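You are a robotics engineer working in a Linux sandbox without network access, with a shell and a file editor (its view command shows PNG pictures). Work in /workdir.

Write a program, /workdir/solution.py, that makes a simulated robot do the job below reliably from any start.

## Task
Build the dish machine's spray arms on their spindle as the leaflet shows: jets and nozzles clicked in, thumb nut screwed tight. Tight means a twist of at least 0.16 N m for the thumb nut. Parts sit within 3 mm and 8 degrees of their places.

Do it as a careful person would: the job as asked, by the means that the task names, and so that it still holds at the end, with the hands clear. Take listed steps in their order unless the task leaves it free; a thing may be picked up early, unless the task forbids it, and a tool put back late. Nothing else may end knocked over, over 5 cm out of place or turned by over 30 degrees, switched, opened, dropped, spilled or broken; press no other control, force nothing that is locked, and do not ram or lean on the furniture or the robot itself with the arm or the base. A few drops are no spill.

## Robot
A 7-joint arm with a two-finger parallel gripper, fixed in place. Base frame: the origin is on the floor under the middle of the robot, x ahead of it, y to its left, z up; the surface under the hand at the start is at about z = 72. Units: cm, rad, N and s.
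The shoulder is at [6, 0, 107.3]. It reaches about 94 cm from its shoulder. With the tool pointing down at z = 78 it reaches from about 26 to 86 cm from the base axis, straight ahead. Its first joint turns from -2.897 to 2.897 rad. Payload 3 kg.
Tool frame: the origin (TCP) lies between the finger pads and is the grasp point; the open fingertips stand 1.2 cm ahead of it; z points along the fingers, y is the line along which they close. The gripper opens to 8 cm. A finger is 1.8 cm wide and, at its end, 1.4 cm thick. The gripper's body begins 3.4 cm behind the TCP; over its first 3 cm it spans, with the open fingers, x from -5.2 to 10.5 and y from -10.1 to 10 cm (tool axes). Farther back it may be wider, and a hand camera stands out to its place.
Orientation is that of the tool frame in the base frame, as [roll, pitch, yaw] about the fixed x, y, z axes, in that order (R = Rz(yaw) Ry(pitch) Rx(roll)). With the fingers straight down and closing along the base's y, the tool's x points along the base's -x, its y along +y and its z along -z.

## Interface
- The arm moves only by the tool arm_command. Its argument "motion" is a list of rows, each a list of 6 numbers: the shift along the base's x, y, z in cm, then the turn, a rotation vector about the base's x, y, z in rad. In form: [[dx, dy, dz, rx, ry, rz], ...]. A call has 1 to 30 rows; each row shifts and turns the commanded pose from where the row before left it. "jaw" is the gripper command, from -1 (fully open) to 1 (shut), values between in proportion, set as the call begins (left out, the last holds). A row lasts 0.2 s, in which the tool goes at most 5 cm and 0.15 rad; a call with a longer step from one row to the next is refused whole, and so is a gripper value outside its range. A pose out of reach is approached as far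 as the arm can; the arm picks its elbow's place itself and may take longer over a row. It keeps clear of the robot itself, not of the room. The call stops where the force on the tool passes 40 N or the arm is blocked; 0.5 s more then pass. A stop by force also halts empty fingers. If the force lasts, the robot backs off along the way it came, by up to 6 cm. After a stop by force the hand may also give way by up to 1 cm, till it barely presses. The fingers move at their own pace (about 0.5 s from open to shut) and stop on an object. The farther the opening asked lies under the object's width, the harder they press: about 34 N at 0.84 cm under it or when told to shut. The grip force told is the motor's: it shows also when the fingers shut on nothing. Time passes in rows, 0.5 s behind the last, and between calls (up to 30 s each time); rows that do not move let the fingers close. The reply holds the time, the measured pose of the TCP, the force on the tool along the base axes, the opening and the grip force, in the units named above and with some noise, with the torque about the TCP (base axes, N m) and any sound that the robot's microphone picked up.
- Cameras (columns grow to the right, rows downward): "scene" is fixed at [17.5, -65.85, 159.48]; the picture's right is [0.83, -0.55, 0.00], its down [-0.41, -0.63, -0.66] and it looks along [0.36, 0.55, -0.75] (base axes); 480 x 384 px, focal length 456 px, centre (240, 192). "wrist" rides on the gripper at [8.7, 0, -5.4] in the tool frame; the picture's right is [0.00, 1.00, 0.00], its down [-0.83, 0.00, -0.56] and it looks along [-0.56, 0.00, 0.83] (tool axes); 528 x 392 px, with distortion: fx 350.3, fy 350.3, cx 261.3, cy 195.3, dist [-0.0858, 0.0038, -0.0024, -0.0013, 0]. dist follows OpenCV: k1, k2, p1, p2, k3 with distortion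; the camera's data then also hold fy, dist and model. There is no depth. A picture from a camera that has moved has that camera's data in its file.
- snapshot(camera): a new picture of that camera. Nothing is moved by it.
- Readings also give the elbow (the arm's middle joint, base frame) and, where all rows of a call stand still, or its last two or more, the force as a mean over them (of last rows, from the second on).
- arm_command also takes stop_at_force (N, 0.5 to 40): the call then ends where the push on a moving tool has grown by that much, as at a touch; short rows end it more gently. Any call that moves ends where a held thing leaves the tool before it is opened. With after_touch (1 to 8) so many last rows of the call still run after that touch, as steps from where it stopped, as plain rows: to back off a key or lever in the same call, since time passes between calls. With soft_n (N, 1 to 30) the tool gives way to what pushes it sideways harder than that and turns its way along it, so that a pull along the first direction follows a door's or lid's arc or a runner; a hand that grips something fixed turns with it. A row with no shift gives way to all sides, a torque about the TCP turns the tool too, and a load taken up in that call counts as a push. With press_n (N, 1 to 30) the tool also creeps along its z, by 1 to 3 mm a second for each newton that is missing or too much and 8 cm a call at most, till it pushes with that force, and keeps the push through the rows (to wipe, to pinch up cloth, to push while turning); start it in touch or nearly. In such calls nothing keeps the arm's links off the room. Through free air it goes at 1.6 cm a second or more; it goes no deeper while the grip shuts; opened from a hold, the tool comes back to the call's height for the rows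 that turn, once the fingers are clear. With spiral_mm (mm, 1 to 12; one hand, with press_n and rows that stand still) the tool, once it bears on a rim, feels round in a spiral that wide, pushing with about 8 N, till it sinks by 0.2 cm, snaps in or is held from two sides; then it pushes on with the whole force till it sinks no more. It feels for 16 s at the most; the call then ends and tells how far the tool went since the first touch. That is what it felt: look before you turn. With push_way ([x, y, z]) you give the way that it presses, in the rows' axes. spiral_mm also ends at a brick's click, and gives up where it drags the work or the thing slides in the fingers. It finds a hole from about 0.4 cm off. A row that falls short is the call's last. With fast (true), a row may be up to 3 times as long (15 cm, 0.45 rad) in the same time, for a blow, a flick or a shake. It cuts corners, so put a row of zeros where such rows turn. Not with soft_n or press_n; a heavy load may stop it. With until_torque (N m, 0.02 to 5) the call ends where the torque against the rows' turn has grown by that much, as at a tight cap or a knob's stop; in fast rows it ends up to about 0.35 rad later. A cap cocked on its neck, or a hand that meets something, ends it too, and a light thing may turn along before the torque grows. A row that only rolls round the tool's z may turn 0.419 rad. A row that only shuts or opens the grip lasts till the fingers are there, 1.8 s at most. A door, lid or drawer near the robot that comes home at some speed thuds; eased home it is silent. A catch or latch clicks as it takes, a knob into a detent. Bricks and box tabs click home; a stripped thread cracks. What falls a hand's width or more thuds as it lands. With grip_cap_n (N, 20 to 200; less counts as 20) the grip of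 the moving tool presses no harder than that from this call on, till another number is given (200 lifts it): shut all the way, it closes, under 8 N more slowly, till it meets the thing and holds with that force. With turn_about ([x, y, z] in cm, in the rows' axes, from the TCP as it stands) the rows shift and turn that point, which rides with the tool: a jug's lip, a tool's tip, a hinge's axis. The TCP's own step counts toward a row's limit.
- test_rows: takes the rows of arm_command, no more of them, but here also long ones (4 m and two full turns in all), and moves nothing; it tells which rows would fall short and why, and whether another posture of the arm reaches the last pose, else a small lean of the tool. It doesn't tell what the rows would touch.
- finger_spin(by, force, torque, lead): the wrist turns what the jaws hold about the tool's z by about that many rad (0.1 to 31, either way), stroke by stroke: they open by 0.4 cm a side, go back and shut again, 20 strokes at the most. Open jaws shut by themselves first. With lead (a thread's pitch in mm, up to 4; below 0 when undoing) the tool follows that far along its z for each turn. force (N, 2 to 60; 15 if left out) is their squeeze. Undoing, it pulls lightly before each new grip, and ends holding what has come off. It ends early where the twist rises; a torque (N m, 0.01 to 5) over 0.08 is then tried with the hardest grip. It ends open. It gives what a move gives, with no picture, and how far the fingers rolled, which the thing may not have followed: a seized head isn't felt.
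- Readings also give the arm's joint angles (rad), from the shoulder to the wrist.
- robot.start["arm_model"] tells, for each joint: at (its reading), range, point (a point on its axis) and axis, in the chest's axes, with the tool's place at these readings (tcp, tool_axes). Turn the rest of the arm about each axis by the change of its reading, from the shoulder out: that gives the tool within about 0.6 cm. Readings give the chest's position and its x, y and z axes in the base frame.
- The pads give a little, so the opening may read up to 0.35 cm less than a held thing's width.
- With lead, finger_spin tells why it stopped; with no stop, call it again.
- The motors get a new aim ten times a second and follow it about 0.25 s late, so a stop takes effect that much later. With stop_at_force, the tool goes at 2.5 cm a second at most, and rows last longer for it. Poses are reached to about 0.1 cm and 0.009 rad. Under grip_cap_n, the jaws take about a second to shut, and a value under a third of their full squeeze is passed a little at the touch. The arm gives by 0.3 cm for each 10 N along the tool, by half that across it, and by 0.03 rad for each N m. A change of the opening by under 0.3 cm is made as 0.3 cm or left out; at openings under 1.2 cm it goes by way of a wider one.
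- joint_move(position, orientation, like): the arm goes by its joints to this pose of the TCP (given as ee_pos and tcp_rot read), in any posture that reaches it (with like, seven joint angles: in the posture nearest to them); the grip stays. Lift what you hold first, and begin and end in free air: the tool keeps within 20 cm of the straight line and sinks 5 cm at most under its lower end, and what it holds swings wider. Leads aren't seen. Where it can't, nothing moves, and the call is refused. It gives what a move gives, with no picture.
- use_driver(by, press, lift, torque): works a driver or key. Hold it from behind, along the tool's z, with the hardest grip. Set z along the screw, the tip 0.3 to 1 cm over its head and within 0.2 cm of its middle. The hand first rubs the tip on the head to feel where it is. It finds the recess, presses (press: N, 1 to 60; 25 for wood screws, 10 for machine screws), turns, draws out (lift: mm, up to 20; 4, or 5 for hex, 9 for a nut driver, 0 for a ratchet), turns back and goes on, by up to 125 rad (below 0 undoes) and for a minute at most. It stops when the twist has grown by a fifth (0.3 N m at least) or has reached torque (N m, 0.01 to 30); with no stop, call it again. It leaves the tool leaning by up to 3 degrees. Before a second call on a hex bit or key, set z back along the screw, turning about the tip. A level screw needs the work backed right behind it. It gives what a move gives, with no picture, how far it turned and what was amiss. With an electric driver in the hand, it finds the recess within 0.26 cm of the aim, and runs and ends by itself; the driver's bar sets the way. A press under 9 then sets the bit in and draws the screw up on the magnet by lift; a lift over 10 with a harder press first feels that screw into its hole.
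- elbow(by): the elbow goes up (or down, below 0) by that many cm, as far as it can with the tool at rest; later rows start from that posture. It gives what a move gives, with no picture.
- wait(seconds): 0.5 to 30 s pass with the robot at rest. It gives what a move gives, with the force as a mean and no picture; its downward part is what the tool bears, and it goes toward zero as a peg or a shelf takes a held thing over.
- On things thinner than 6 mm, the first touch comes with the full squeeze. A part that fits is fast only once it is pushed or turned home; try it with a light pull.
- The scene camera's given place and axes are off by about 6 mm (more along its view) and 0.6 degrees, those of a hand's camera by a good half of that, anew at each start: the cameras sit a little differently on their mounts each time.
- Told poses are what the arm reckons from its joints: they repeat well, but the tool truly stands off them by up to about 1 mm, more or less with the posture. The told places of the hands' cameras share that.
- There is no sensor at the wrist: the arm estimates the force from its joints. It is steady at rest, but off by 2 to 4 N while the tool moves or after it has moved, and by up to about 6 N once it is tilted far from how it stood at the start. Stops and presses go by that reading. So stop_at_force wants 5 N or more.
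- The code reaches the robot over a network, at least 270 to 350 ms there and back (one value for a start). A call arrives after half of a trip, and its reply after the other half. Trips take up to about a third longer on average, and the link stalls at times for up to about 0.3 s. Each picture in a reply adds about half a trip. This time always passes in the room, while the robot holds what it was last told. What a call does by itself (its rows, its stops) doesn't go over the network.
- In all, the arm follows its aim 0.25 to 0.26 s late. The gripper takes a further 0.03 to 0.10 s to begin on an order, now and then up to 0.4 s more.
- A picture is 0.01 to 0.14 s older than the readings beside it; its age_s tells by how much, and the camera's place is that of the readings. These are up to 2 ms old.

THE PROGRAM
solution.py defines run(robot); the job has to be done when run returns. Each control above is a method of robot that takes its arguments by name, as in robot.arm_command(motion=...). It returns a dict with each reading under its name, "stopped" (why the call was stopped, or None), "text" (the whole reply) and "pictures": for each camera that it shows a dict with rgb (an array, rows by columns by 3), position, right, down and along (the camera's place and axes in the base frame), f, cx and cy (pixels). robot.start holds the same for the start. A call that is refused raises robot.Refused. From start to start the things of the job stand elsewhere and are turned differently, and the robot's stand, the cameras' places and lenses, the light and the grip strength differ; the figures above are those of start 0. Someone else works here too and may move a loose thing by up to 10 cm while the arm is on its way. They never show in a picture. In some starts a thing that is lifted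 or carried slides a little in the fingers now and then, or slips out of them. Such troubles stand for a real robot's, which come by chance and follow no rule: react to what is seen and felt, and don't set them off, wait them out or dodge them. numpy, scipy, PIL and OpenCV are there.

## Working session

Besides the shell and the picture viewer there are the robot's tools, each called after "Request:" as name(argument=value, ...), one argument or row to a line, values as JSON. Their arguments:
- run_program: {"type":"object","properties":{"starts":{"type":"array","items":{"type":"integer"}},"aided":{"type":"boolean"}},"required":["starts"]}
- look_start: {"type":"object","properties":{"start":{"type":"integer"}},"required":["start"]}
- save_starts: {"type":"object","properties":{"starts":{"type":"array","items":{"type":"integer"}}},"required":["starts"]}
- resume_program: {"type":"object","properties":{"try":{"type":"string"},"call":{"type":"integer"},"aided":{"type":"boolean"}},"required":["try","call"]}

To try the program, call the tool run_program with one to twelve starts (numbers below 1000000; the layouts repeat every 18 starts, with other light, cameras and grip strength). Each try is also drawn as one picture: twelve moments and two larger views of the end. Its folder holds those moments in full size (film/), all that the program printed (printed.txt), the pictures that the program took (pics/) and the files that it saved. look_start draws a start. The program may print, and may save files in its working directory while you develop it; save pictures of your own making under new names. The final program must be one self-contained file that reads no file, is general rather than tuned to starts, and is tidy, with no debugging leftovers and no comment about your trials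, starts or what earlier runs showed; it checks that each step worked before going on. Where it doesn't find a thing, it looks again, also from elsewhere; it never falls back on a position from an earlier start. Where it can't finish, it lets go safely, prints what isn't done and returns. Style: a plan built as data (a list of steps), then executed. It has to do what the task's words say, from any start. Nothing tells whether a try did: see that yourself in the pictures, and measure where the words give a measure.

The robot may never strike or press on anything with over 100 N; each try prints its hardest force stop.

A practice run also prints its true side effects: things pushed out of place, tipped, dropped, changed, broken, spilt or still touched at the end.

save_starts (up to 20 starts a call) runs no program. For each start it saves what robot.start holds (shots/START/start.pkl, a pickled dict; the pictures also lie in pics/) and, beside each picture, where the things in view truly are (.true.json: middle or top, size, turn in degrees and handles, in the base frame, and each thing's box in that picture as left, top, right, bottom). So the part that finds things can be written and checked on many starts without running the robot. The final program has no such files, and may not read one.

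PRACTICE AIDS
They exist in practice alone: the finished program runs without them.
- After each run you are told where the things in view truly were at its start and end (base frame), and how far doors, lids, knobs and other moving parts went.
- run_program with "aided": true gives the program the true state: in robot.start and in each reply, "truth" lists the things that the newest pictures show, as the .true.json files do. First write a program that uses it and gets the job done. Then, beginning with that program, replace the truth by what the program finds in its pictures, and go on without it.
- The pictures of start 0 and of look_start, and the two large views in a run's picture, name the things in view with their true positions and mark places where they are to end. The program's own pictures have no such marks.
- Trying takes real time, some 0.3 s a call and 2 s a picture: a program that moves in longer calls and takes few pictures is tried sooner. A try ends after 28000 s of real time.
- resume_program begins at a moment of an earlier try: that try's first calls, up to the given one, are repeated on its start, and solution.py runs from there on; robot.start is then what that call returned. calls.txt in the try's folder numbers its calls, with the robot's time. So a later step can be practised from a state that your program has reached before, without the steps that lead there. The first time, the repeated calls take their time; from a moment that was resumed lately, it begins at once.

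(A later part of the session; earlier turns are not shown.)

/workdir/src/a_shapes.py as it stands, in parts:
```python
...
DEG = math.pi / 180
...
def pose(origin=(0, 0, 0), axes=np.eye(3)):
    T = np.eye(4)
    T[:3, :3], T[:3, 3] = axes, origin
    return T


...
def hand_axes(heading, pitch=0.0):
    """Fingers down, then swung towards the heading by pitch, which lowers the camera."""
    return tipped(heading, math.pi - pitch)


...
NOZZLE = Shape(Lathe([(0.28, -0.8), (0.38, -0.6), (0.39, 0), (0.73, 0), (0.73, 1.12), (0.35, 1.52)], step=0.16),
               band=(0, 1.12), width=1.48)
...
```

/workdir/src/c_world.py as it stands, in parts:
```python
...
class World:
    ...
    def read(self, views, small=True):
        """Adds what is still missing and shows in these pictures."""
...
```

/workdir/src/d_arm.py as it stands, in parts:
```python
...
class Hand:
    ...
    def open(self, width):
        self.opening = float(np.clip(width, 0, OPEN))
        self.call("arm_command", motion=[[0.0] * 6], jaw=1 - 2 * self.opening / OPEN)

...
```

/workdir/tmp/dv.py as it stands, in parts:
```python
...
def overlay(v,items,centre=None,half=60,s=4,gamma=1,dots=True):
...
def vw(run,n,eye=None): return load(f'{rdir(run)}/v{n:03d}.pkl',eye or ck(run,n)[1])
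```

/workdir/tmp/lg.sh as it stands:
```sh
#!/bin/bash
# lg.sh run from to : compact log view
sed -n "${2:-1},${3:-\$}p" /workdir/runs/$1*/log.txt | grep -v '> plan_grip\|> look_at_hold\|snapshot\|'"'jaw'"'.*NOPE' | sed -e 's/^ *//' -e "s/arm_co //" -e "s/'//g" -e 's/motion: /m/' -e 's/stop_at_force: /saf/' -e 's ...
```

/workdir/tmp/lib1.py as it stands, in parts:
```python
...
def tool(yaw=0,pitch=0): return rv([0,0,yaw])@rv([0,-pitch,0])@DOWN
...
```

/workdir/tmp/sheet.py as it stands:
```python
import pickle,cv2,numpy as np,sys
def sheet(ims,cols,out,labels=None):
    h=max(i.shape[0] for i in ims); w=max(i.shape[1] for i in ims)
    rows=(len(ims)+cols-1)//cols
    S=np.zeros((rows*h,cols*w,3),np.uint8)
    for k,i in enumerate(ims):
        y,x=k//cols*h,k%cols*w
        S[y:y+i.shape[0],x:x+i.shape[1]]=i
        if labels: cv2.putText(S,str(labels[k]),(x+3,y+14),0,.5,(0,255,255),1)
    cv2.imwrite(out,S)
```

View /workdir/runs/015_start3/film.png

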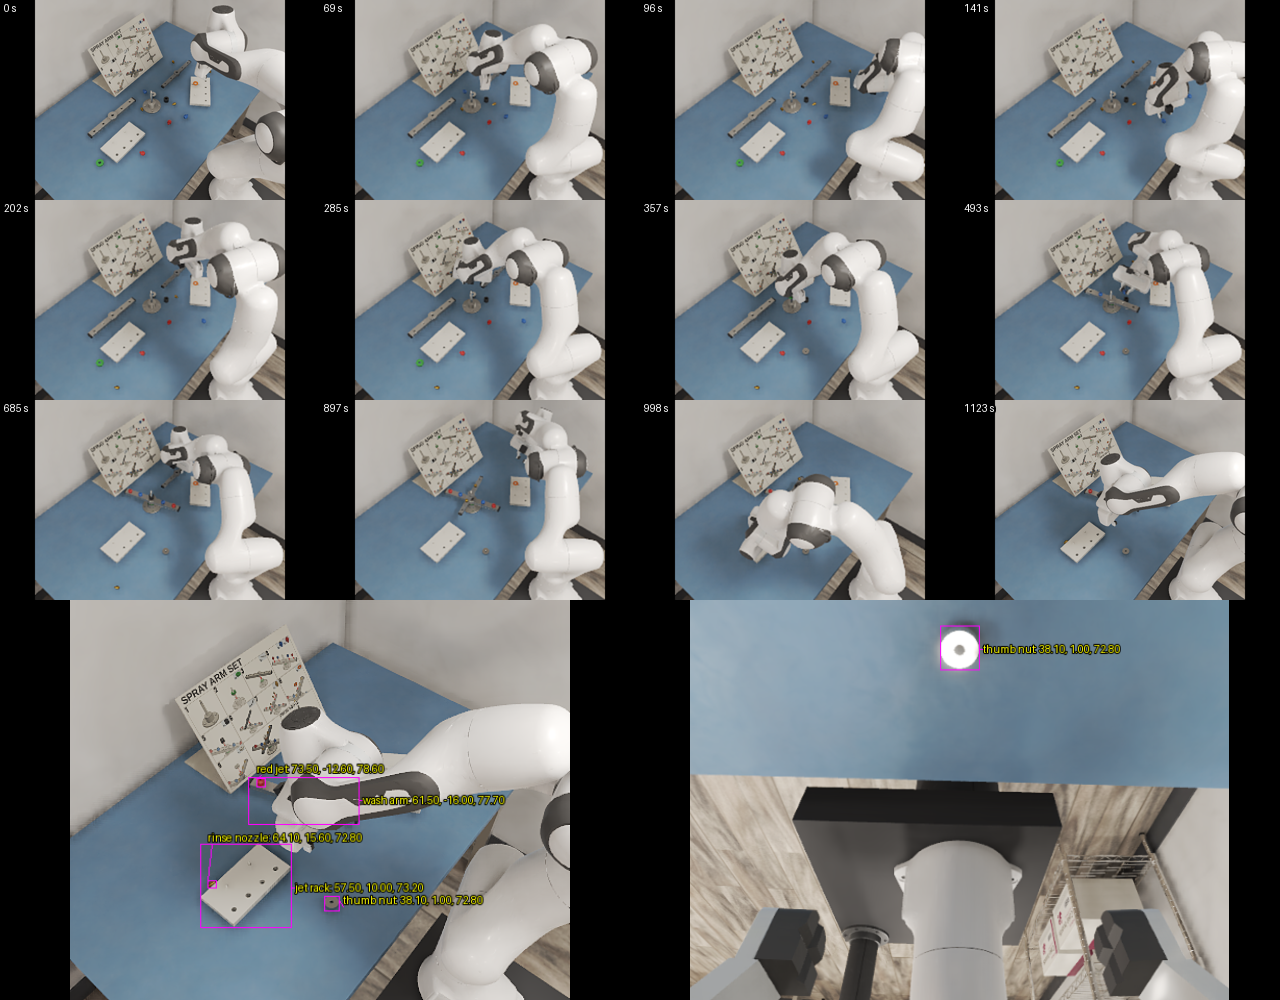

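```bash
cd /workdir && W=230 tmp/lg.sh 015 | awk '/step 14/,/step 15/' | grep -v "jaw" | tail -24 | sed -e 's/\["stopped.*//' | cut -c1-215; ls runs/015_start3/v4[0-6]*; cat > tmp/a1.py <<'EOF'
exec(open('tmp/dv.py').read())
ns=[int(a) for a in sys.argv[2:]]
sheet([vw(sys.argv[1],n).rgb[:,:,::-1] for n in ns],3,'tmp/a.png',ns)
EOF
cp tmp/a1.py tmp/pics.py
```

```text
#442 {m3} p=[37.72, -56.42, 76.4] F=[2.5, -0.5, 2.4] gap=2.98 
#443 {m11, saf8} p=[37.69, -56.46, 73.34] F=[1.0, -1.6, 2.4] gap=2.98 
#445 {m7} p=[37.69, -56.41, 78.43] F=[2.9, -2.2, -0.1] gap=1.39 
= look_at_hold o=[-1.07 -0. 0.73] pitch=-83.9 y=-0.00 nozzle@[ 38.06 -57.09 77.76] tilt=89 s=0.57 | err=[-0.04 -0.09 -0.04] ttilt=90 tyaw=-151.0 (0.2s)
#447 {m30} p=[50.66, -22.46, 90.55] F=[2.0, -4.7, 2.6] gap=1.39 
#448 {m16} p=[57.97, -3.33, 90.56] F=[3.2, -7.4, 1.0] gap=1.39 
= look_at_hold o=[-1.06 -0. 0.73] pitch=-84.2 y=-0.00 nozzle@[58.12 -3.96 89.74] tilt=0 s=0.51 | err=[-0.08 -0.06 -0.06] ttilt=1 tyaw=-64.0 (0.3s)
= follow_arms wash arm@[ 61.38 -16.03 77.67] tilt=0 s=0.59 yaw=16.2 | err=[-0.02 -0.03 -0.03] ttilt=0 tyaw=16.0; rinse arm@[ 61.43 -15.99 82.04] tilt=0 s=0.53 yaw=104.8 | err=[-0.07 0.01 -0.06] ttilt=1 tyaw=-75.0 (0
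#450 {m6} p=[57.7, -2.32, 86.33] F=[2.9, -4.8, 3.5] gap=1.39 
= look_at_hold o=[-1.05 -0. 0.73] pitch=-84.4 y=0.00 nozzle@[57.82 -2.92 85.51] tilt=0 s=0.43 | err=[-0.08 -0.02 -0.09] ttilt=1 tyaw=-64.0 (0.2s)
= follow_arms wash arm@[ 61.39 -16.03 77.66] tilt=0 s=0.55 yaw=16.3 | err=[-0.01 -0.03 -0.04] ttilt=0 tyaw=16.0; rinse arm@[ 61.45 -16. 82. ] tilt=0 s=0.50 yaw=104.8 | err=[-0.05 0. -0.1 ] ttilt=0 tyaw=-75.0 (0.1s)
#452 {m4} p=[58.33, -4.75, 85.31] F=[1.4, -5.0, 1.8] gap=1.39 
#453 {m4} p=[58.35, -4.74, 84.64] F=[2.2, -5.5, 2.3] gap=1.39 
#454 {m26, saf6} p=[58.4, -4.76, 83.68] F=[2.9, -5.6, 5.4] gap=1.39 stopped in row 11
#455 {m19, saf14} p=[58.46, -4.72, 83.59] F=[1.6, -3.7, 6.3] gap=1.39 stopped in row 7
#456 {m18, saf22} p=[58.46, -4.68, 82.71] F=[0.7, -3.1, 12.6] gap=1.39 stopped in row 17
#457 {m11, saf30} p=[58.52, -4.68, 82.33] F=[-2.2, 0.5, 35.8] gap=1.39 
#458 {m2, saf36} p=[58.53, -4.68, 82.33] F=[-2.0, 0.5, 35.7] gap=1.39 
#460 {m7} p=[58.35, -4.94, 84.77] F=[2.3, -6.5, 2.3] gap=2.69 [heard: thud]
#461 {m3} p=[58.55, -4.77, 86.33] F=[2.9, -5.3, 2.3] gap=2.69 
#462 {m3} p=[57.86, -2.4, 86.77] F=[2.0, -7.4, 2.5] gap=2.69 
= follow_arms wash arm@[ 61.41 -16.06 77.66] tilt=0 s=0.56 yaw=16.1 | err=[-0.09 -0.06 -0.04] ttilt=0 tyaw=16.0; rinse arm@[ 61.47 -16.11 82.04] tilt=0 s=0.49 yaw=108.0 | err=[-0.03 -0.11 -0.06] ttilt=1 tyaw=-72.0 (
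= plug nozzle@[ 59.77 -10.87 82.8 ] tilt=0 s=0.54 | err=[-0.13 0.03 -0.3 ] ttilt=5 tyaw=-175.0; nozzle@[ 64.86 -26.56 82.79] tilt=0 s=0.36 | err=[-0.04 -0.16 -0.21] ttilt=5 tyaw=-106.0; nozzle@[ 63.16 -21.33 82.79] 
===== step 15 washer on the spindle after call 463 cpu=62
runs/015_start3/v402.pkl
runs/015_start3/v407.pkl
runs/015_start3/v410.pkl
runs/015_start3/v416.pkl
runs/015_start3/v420.pkl
runs/015_start3/v422.pkl
runs/015_start3/v434.pkl
runs/015_start3/v437.pkl
runs/015_start3/v440.pkl
runs/015_start3/v446.pkl
runs/015_start3/v449.pkl
runs/015_start3/v451.pkl
runs/015_start3/v463.pkl
runs/015_start3/v466.pkl
runs/015_start3/v469.pkl
```

```bash
cd /workdir && cat > tmp/a1.py <<'EOF'
exec(open('tmp/dv.py').read())
ims=[]
for n,o,p in ((416,(-1.02,0,.77),-85),(420,(-1.02,0,.77),-85),(451,(-1.05,0,.73),-84.4)):
    v=vw('015',n); hold=pose(o,hand_axes(0,p*DEG).T)
    ims.append(np.hstack([overlay(v,[(NOZZLE,v.tool@hold)],half=(33,48),s=4,gamma=.6),overlay(v,[(NOZZLE,v.tool@hold)],half=(33,48),s=4,gamma=.6,dots=False)]))
ims+=[vw('015',n).rgb[:,:,::-1] for n in (434,451,463)]
sheet(ims,3,'tmp/a.png')
EOF
python tmp/a1.py;  W=200 tmp/lg.sh 015 | awk '/step 15/,/step 17/' | grep -v "jaw\|plan_grip\|follow_arms" | sed -e 's/\["stopped.*//' | sed -n '8,62p' | cut -c1-140
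```

```text
#471 {m3} p=[51.49, -42.68, 78.53] F=[1.0, -1.0, 3.5] gap=4.49 
#472 {m11, saf8} p=[51.48, -42.67, 75.48] F=[1.1, -0.2, 2.1] gap=4.49 
#474 {m7} p=[51.41, -42.66, 80.52] F=[1.7, -0.5, 0.8] gap=2.9 
= look_at_hold o=[-0.04 -0. 0.97] pitch=-1.0 y=0.00 washer@[ 51.44 -42.69 79.69] tilt=1 s=0.55 | err=[ 0.04 -0.09 -0.11] ttilt=0 tyaw=-56.0 
#476 {m15} p=[61.36, -16.14, 87.89] F=[2.3, -1.6, 2.2] gap=2.86 
= look_at_hold o=[-0.06 -0. 0.95] pitch=-0.0 y=0.00 washer@[ 61.4 -16.16 87.12] tilt=1 s=0.51 | err=[-0. -0.06 -0.08] ttilt=1 tyaw=-6.0 (0.2
spindle here [0. 0.01 0. ] 0.6633849127223298
#478 {m4} p=[61.37, -16.14, 86.34] F=[3.1, -1.9, 3.4] gap=2.81 
#479 {m13, saf8} p=[61.43, -16.06, 84.39] F=[1.7, 1.4, 8.7] gap=2.81 
#480 {m4} p=[61.52, -16.14, 84.68] F=[2.1, 0.3, 2.5] gap=2.81 
#481 {m4, saf8} p=[61.52, -16.08, 84.61] F=[1.3, -0.8, 1.9] gap=2.81 stopped in row 3
#482 {m3} p=[61.25, -16.15, 84.79] F=[1.7, -0.3, 2.7] gap=2.81 
#483 {m6, saf8} p=[61.42, -16.06, 84.35] F=[2.6, 3.2, 6.6] gap=2.81 
#484 {m4} p=[61.43, -16.06, 84.54] F=[2.7, -0.7, 1.8] gap=2.81 
#485 {m4, saf8} p=[61.51, -16.09, 84.33] F=[0.7, -1.1, 1.4] gap=2.81 stopped in row 4
#486 {m3} p=[61.41, -16.06, 84.49] F=[5.0, 2.2, 2.1] gap=2.81 
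#487 {m4, saf8} p=[61.41, -16.08, 84.31] F=[2.1, -0.9, 3.5] gap=2.81 stopped in row 4
#488 {m3} p=[61.4, -16.02, 84.53] F=[4.1, -1.9, 1.4] gap=2.81 
#489 {m4, saf8} p=[61.4, -16.01, 84.32] F=[6.2, -1.8, 6.7] gap=2.81 
#490 {m4} p=[61.47, -16.09, 84.41] F=[2.9, 3.1, 1.7] gap=2.81 
#491 {m4, saf8} p=[61.48, -16.11, 84.33] F=[0.0, 3.0, 7.5] gap=2.81 
#492 {m3} p=[61.35, -16.13, 87.2] F=[1.7, -2.0, 2.2] gap=2.81 
!! HITCH thread the washer caught on the spindle
washer on the spindle: the washer caught on the spindle
> recover
#493 {m4} p=[61.35, -16.11, 91.17] F=[2.3, -1.6, 1.0] gap=2.81 
===== step 15 washer on the spindle after call 493 cpu=67
> thread washer
#494 {m5} p=[61.42, -16.1, 87.82] F=[2.4, -1.2, 2.9] gap=2.81 
= look_at_hold o=[-0.18 -0. 1.32] pitch=0.0 y=-0.00 washer@[ 61.55 -16.01 86.67] tilt=0 s=0.55 | err=[ 0.05 0.09 -0.13] ttilt=1 tyaw=-8.0 (0
spindle here [0. 0.03 0. ] 0.6629552801909874
#496 {m4} p=[61.35, -16.2, 86.74] F=[2.5, -0.9, 4.4] gap=2.81 
#497 {m13, saf8} p=[61.42, -16.06, 84.44] F=[4.5, 0.2, 4.4] gap=2.81 
#499 {m4} p=[61.3, -16.12, 88.96] F=[0.2, -0.3, 2.6] gap=4.21 
= thread washer@[ 61.43 -16.1 83.3 ] tilt=0 s=0.70 | err=[-0.07 -0.1 0. ] ttilt=0 tyaw=-13.0 (0.9s)
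===== step 16 thumb nut screwed tight after call 501 cpu=68
> screw
> take nut@[37.99 1.06 72.8 ] tilt=0 s=0.65 | err=[-0.11 0.06 0. ] ttilt=0 tyaw=47.0
> study nut@[37.99 1.06 72.8 ] tilt=0 s=0.65 | err=[-0.11 0.06 0. ] ttilt=0 tyaw=47.0
#503 {m14} p=[39.4, 1.94, 85.17] F=[2.2, -1.9, 1.9] gap=7.99 
#505 {m17} p=[39.42, -1.28, 84.96] F=[2.1, 0.0, 3.5] gap=7.99 
#507 {m12} p=[40.71, 1.12, 84.92] F=[0.9, -1.2, 2.1] gap=7.99 
= recognise True nut@[38.04 0.96 72.78] tilt=0 s=0.75 | err=[-0.06 -0.04 -0.02] ttilt=0 tyaw=47.0 (1.0s)
!! HITCH take there is no clear way for the hand
!! HITCH screw there is no clear way for the hand
thumb nut screwed tight: there is no clear way for the hand
> recover
#510 {m4} p=[40.61, 1.11, 88.93] F=[1.7, -0.9, 3.3] gap=7.99 
===== step 16 thumb nut screwed tight after call 510 cpu=70
> screw
> take nut@[38.04 0.96 72.78] tilt=0 s=0.75 | err=[-0.06 -0.04 -0.02] ttilt=0 tyaw=47.0
!! HITCH take there is no clear way for the hand
!! HITCH screw there is no clear way for the hand
thumb nut screwed tight: there is no clear way for the hand
> recover
```

View /workdir/tmp/a.png

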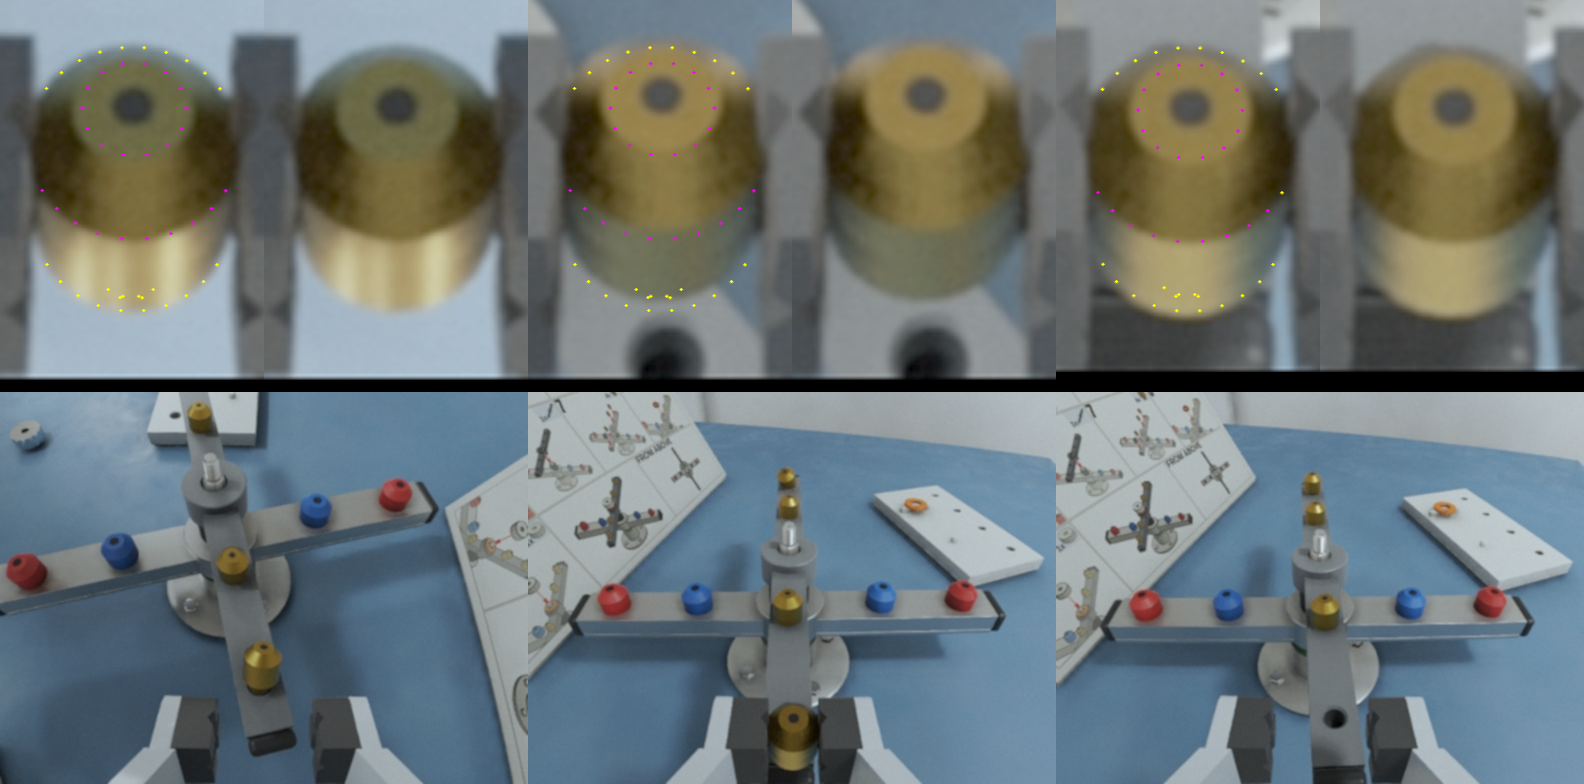

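```bash
cd /workdir && wc -l src/*.py && ls tmp | head -100 && ls runs
```

```text
  258 src/a_shapes.py
  332 src/b_vision.py
  263 src/c_world.py
  266 src/d_arm.py
  279 src/e_plan.py
  439 src/f_job.py
 1837 total
a.png
a1.py
b.png
build.py
c1.py
c2.py
c3.py
c4.py
c5.py
cal0.pkl
cams.pkl
cs.py
cs2.py
d1.py
d2.py
d3.py
d4.py
dev_tail.py
dv.py
ed.py
fit0.pkl
hg.py
k1.py
k2.py
kin.py
lf.py
lg.sh
lib0.py
lib1.py
m1.py
m2.py
m3.py
mc.py
p1.py
pics.py
px.py
sheet.py
show.py
t1.py
tab.py
undef.py
v0.py
w0.pkl
w1.pkl
w10.pkl
w11.pkl
w12.pkl
w13.pkl
w14.pkl
w15.pkl
w16.pkl
w17.pkl
w2.pkl
w3.pkl
w4.pkl
w5.pkl
w6.pkl
w7.pkl
w8.pkl
w9.pkl
002_start0
004_start0
005_start0
006_start0
007_start0
008_start108
008_start109
008_start110
008_start111
008_start112
008_start113
008_start114
008_start115
008_start116
008_start117
008_start118
008_start119
009_start120
009_start121
009_start122
009_start123
009_start124
009_start125
010_start0
011_start3
012_start3
013_start3
014_start3
015_start3
```

```bash
cd /workdir && cat src/a_shapes.py
```

```text
"""Builds the dish machine's spray arms on their spindle, as the leaflet shows.

Lengths are in cm and angles in rad. A pose is a 4 x 4 matrix; a part's own z is
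the axis that points up once it is fitted.
"""
import contextlib
import copy
import itertools
import math
from dataclasses import dataclass

import cv2
import numpy as np
from numpy.linalg import inv, norm
from scipy.spatial import cKDTree
from scipy.spatial.transform import Rotation

DEG = math.pi / 180
TABLE = 72.0
OPEN = 8.0
X, Y, Z = np.eye(3)


# ---------------------------------------------------------------- geometry

def unit(v):
    v = np.asarray(v, float)
    return v / (norm(v, axis=-1, keepdims=True) + 1e-12)


def spin(vector):
    return cv2.Rodrigues(np.asarray(vector, float))[0]


def turn_between(a, b):
    """The rotation vector that takes pose a's axes to pose b's."""
    return Rotation.from_matrix(b[:3, :3] @ a[:3, :3].T).as_rotvec()


def pose(origin=(0, 0, 0), axes=np.eye(3)):
    T = np.eye(4)
    T[:3, :3], T[:3, 3] = axes, origin
    return T


def apply(T, points):
    return points @ T[:3, :3].T + T[:3, 3]


def shifted(T, by):
    return pose(by) @ T


def nudged(T, step, pivot=None):
    """T shifted by step[:3] and turned by step[3:6] about the pivot (its origin if left out)."""
    pivot, R = T[:3, 3] if pivot is None else pivot, spin(step[3:6])
    return pose(pivot + step[:3] + R @ (T[:3, 3] - pivot), R @ T[:3, :3])


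def level(angle):
    return np.array([math.cos(angle), math.sin(angle), 0.0])


def bearing(v):
    return math.atan2(v[1], v[0])


def wrap(angle, period=2 * math.pi):
    return (angle + period / 2) % period - period / 2


def tipped(heading, tilt):
    """Axes whose z leans from the vertical by tilt towards the heading."""
    return spin(Z * heading) @ spin(Y * tilt)


def tilt_of(T):
    return math.acos(np.clip(T[2, 2], -1, 1))


def hand_axes(heading, pitch=0.0):
    """Fingers down, then swung towards the heading by pitch, which lowers the camera."""
    return tipped(heading, math.pi - pitch)


# ------------------------------------------------------------------ shapes

class Lathe:
    """A solid of revolution: (radius, z) corners from the bottom up, and a bore."""

    def __init__(self, profile, bore=0.0, at=(0, 0, 0), step=0.22, bevel=0.0):
        self.profile, self.bore, self.at = np.array(profile, float), bore, np.array(at, float)
        self.step = step
        loop = np.vstack([[bore, profile[0][1]], self.profile, [bore, profile[-1][1]]])
        sides = np.roll(loop, -1, 0) - loop
        faces = unit(np.c_[sides[:, 1], -sides[:, 0]])
        rims = []
        for corner, out in zip(loop, unit(faces + np.roll(faces, 1, 0))):
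            if corner[0] > 0:
                count = int(np.clip(2 * math.pi * corner[0] / step, 14, 64))
                rims.append(self._ring(corner - bevel * out, out, (np.arange(count) + 0.5) * 2 * math.pi / count))
        self.rims = np.concatenate(rims)
        self.walls = [wall for wall in zip(loop[1:-2], sides[1:-2], faces[1:-2]) if wall[2][0] > 0.3]
        around = np.linspace(0, 2 * math.pi, int(10 + 7 * self.profile[:, 0].max()), endpoint=False)
        self.lumps = [np.concatenate([self._ring(start + share * side, face, around)[:, 0]
                                      for share in np.linspace(0, 1, 2 + int(norm(side) / 0.7))])
                      for start, side, face in self.walls]
        self.skin = np.concatenate(self.lumps + [self._ring(start + share * side, face, around)[:, 0]
                                                 for start, side, face in zip(loop, sides, faces) if face[1] > 0.95
                                                 for share in np.linspace(0, 1, 2 + int(norm(side) / 0.7))[1:-1]])

    def _ring(self, corner, out, angles, along=None):
        def lift(rz):
            rz = np.asarray(rz)
            return np.stack(np.broadcast_arrays(rz[..., 0] * np.cos(angles), rz[..., 0] * np.sin(angles),
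                                                rz[..., 1]), -1)
        way = np.c_[-np.sin(angles), np.cos(angles), 0 * angles] if along is None else lift(along)
        return np.stack([lift(corner) + self.at, way, lift(out)], 1)

    def edges(self, eye):
        """Rows of (point, direction, outward) on the rims and on the outline seen from the eye."""
        eye, found = eye - self.at, [self.rims]
        for start, side, face in self.walls:
            graze = (start[0] - face[1] * (eye[2] - start[1]) / face[0]) / (norm(eye[:2]) + 1e-9)
            if abs(graze) < 1:
                point, way, _ = self._ring(start, face, np.array([bearing(eye) + math.acos(graze)]), side)[0]
                count = min(14, round(norm(np.cross(way, unit(point - self.at - eye))) / self.step))
                corners = np.tile(start + side * ((np.arange(count) + 0.5) / max(count, 1))[:, None], (2, 1))
                angles = bearing(eye) + np.repeat([1, -1], count) * math.acos(graze)
                found.append(self._ring(corners, face, angles, unit(side)))
        return np.concatenate(found)

    def holds(self, points):
        q = points - self.at
        radius = np.hypot(q[..., 0], q[..., 1])
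        outer = np.interp(q[..., 2], self.profile[:, 1], self.profile[:, 0], left=0, right=0)
        return (radius < outer) & (radius >= self.bore)


class Block:
    """A box between two corners, given in a frame of its own."""

    def __init__(self, low, high, step=0.5, frame=np.eye(4)):
        self.low, self.high, self.frame = np.array(low, float), np.array(high, float), frame
        middle, half = (self.low + self.high) / 2, (self.high - self.low) / 2
        rows = []
        for k, signs in itertools.product(range(3), itertools.product((-1, 1), repeat=2)):
            out, way, count = np.insert(signs, k, 0), np.eye(3)[k], max(1, int(2 * half[k] / step))
            rows += [(middle + half * (out + way * s), way, unit(out))
                     for s in (np.arange(count) + 0.5) * 2 / count - 1]
        self.rims = np.array(rows) @ frame[:3, :3].T + np.outer((1, 0, 0), frame[:3, 3])
        ticks = [np.linspace(a, b, 2 + int((b - a) / step / 1.2)) for a, b in zip(self.low, self.high)]
        grid = np.stack(np.meshgrid(*ticks), -1).reshape(-1, 3)
        self.skin = apply(frame, grid[((grid == self.low) | (grid == self.high)).any(1)])
        self.lumps = [self.skin]

    def edges(self, eye):
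        return self.rims

    def holds(self, points):
        local = (points - self.frame[:3, 3]) @ self.frame[:3, :3]
        return ((local > self.low) & (local < self.high)).all(-1)


class Mark:
    """Edges drawn on a face, with no body of their own."""

    def __init__(self, rows):
        self.rims = np.array(rows, float)
        self.skin, self.lumps = self.rims[:1, 0], []

    @classmethod
    def circle(cls, radius, at):
        return cls([(at + radius * level(a), level(a + math.pi / 2), Z) for a in np.arange(16) * math.pi / 8])

    def edges(self, eye):
        return self.rims

    def holds(self, points):
        return np.zeros(points.shape[:-1], bool)


class Shape:
    """A kind of thing: its solids, and the band of its axis where the pads take it."""

    DEPTHS = np.array([0.04, 0.1, 0.2, 0.35, 0.55, 0.8, 1.2, 1.7, 2.4, 3.4, 5.0])

    def __init__(self, *solids, band=None, width=None, sockets=(), seat=None, two_faced=False, on_fingers=False):
        self.solids, self.band, self.width = solids, band, width
        self.sockets, self.seat = sockets, seat
        self.two_faced, self.on_fingers = two_faced, on_fingers
        self.skin = np.concatenate([solid.skin for solid in solids])
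        self.low, self.high = self.skin.min(0), self.skin.max(0)
        self.middle = (self.low + self.high) / 2
        self.reach = norm(self.skin - self.middle, axis=1).max()

    def holds(self, points):
        return np.any([solid.holds(points) for solid in self.solids], 0)

    def edges(self, eye):
        """The edges that the eye sees, and which of them lie on the outline."""
        rows = np.concatenate([solid.edges(eye) for solid in self.solids])
        probe = rows[:, 0] + 0.06 * rows[:, 2]
        depths = np.r_[-self.DEPTHS, 0, self.DEPTHS]
        march = probe[:, None] + unit(probe - eye)[:, None] * depths[:, None]
        hit = self.holds(march)
        seen = ~hit[:, depths <= 0].any(1)
        return rows[seen], ~hit[seen].any(1)


def ring(radius, height):
    return Shape(Lathe([(radius, 0), (radius, height)], bore=0.65, bevel=0.035),
                 band=(0, height), width=2 * radius, two_faced=True)


def spray_arm(half, width, seat, hub, height, sockets, mouth):
    sockets = [side * reach for reach in sockets for side in (1, -1)]
    return Shape(Lathe([(hub, 0), (hub, height)], bore=0.65),
                 Block((-half, -width / 2, 0), (-hub * 0.8, width / 2, seat)),
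                 Block((hub * 0.8, -width / 2, 0), (half, width / 2, seat)),
                 Block((-half - 0.8, -width / 2, 0), (-half, width / 2, seat)),
                 Block((half, -width / 2, 0), (half + 0.8, width / 2, seat)),
                 *[Mark.circle(mouth, np.array([x, 0, seat])) for x in sockets],
                 band=(0, height), width=2 * hub, sockets=sockets, seat=seat)


JET = Shape(Lathe([(0.39, -1.0), (0.52, -0.82), (0.52, 0), (1.025, 0), (1.03, 1.1), (0.6, 1.61)]),
            Mark.circle(0.275, 1.61 * Z), band=(0, 1.1), width=2.1)
NOZZLE = Shape(Lathe([(0.28, -0.8), (0.38, -0.6), (0.39, 0), (0.73, 0), (0.73, 1.12), (0.35, 1.52)], step=0.16),
               band=(0, 1.12), width=1.48)
BEARING, SPACER, WASHER = ring(1.8, 1.0), ring(1.4, 2.2), ring(1.5, 0.4)
NUT = Shape(Lathe([(0.92, 0), (0.92, 0.4), (1.68, 0.4), (1.68, 1.6)], bore=0.45), band=(0.4, 1.6), width=3.4)
WASH_ARM = spray_arm(15, 3.0, 1.8, 2.4, 2.4, (6.5, 12.5), 0.6)
RINSE_ARM = spray_arm(13, 2.0, 1.4, 1.8, 2.0, (5.5, 11.0), 0.46)
BOSS, SHOULDER, TIP = 3.5, 11.5, 12.7
SPINDLE = Shape(Lathe([(5, 0), (5, 0.5), (2.2, 0.5), (2.2, BOSS), (0.6, BOSS), (0.6, SHOULDER),
                       (0.4, SHOULDER), (0.4, TIP)], step=0.35))
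BOLTS = Shape(*[Lathe([(0.52, 0.5), (0.52, 0.9)], at=3.7 * level((k + 0.5) * math.pi / 2)) for k in range(4)])
RACK = Shape(Block((-10, -5.5, 0), (10, 5.5, 2.0)))
LEAFLET = Shape(Block((0, -21, 0), (0.3, 21, 29.7), 1.0, pose((0, 0, 0.45), spin(Y * 30.5 * DEG))),
                Block((0.3, -21, 0), (19.3, 21, 0.4), 1.5))
LEAFLET_FOOT = Shape(Block((0, -21, 0), (3, 21, 1)))

# Each kind of thing: its shape, the colour it is found by, and how many there are.
KINDS = {
    "spindle": (SPINDLE, "grey", 1),
    "leaflet": (LEAFLET, "grey", 1),
    "rack": (RACK, "grey", 2),
    "wash arm": (WASH_ARM, "grey", 1),
    "rinse arm": (RINSE_ARM, "grey", 1),
    "bearing": (BEARING, "green", 1),
    "red jet": (JET, "red", 2),
    "blue jet": (JET, "blue", 2),
    "washer": (WASHER, "orange", 1),
    "nozzle": (NOZZLE, "brass", 4),
    "spacer": (SPACER, "black", 1),
    "nut": (NUT, "grey", 1),
}
```

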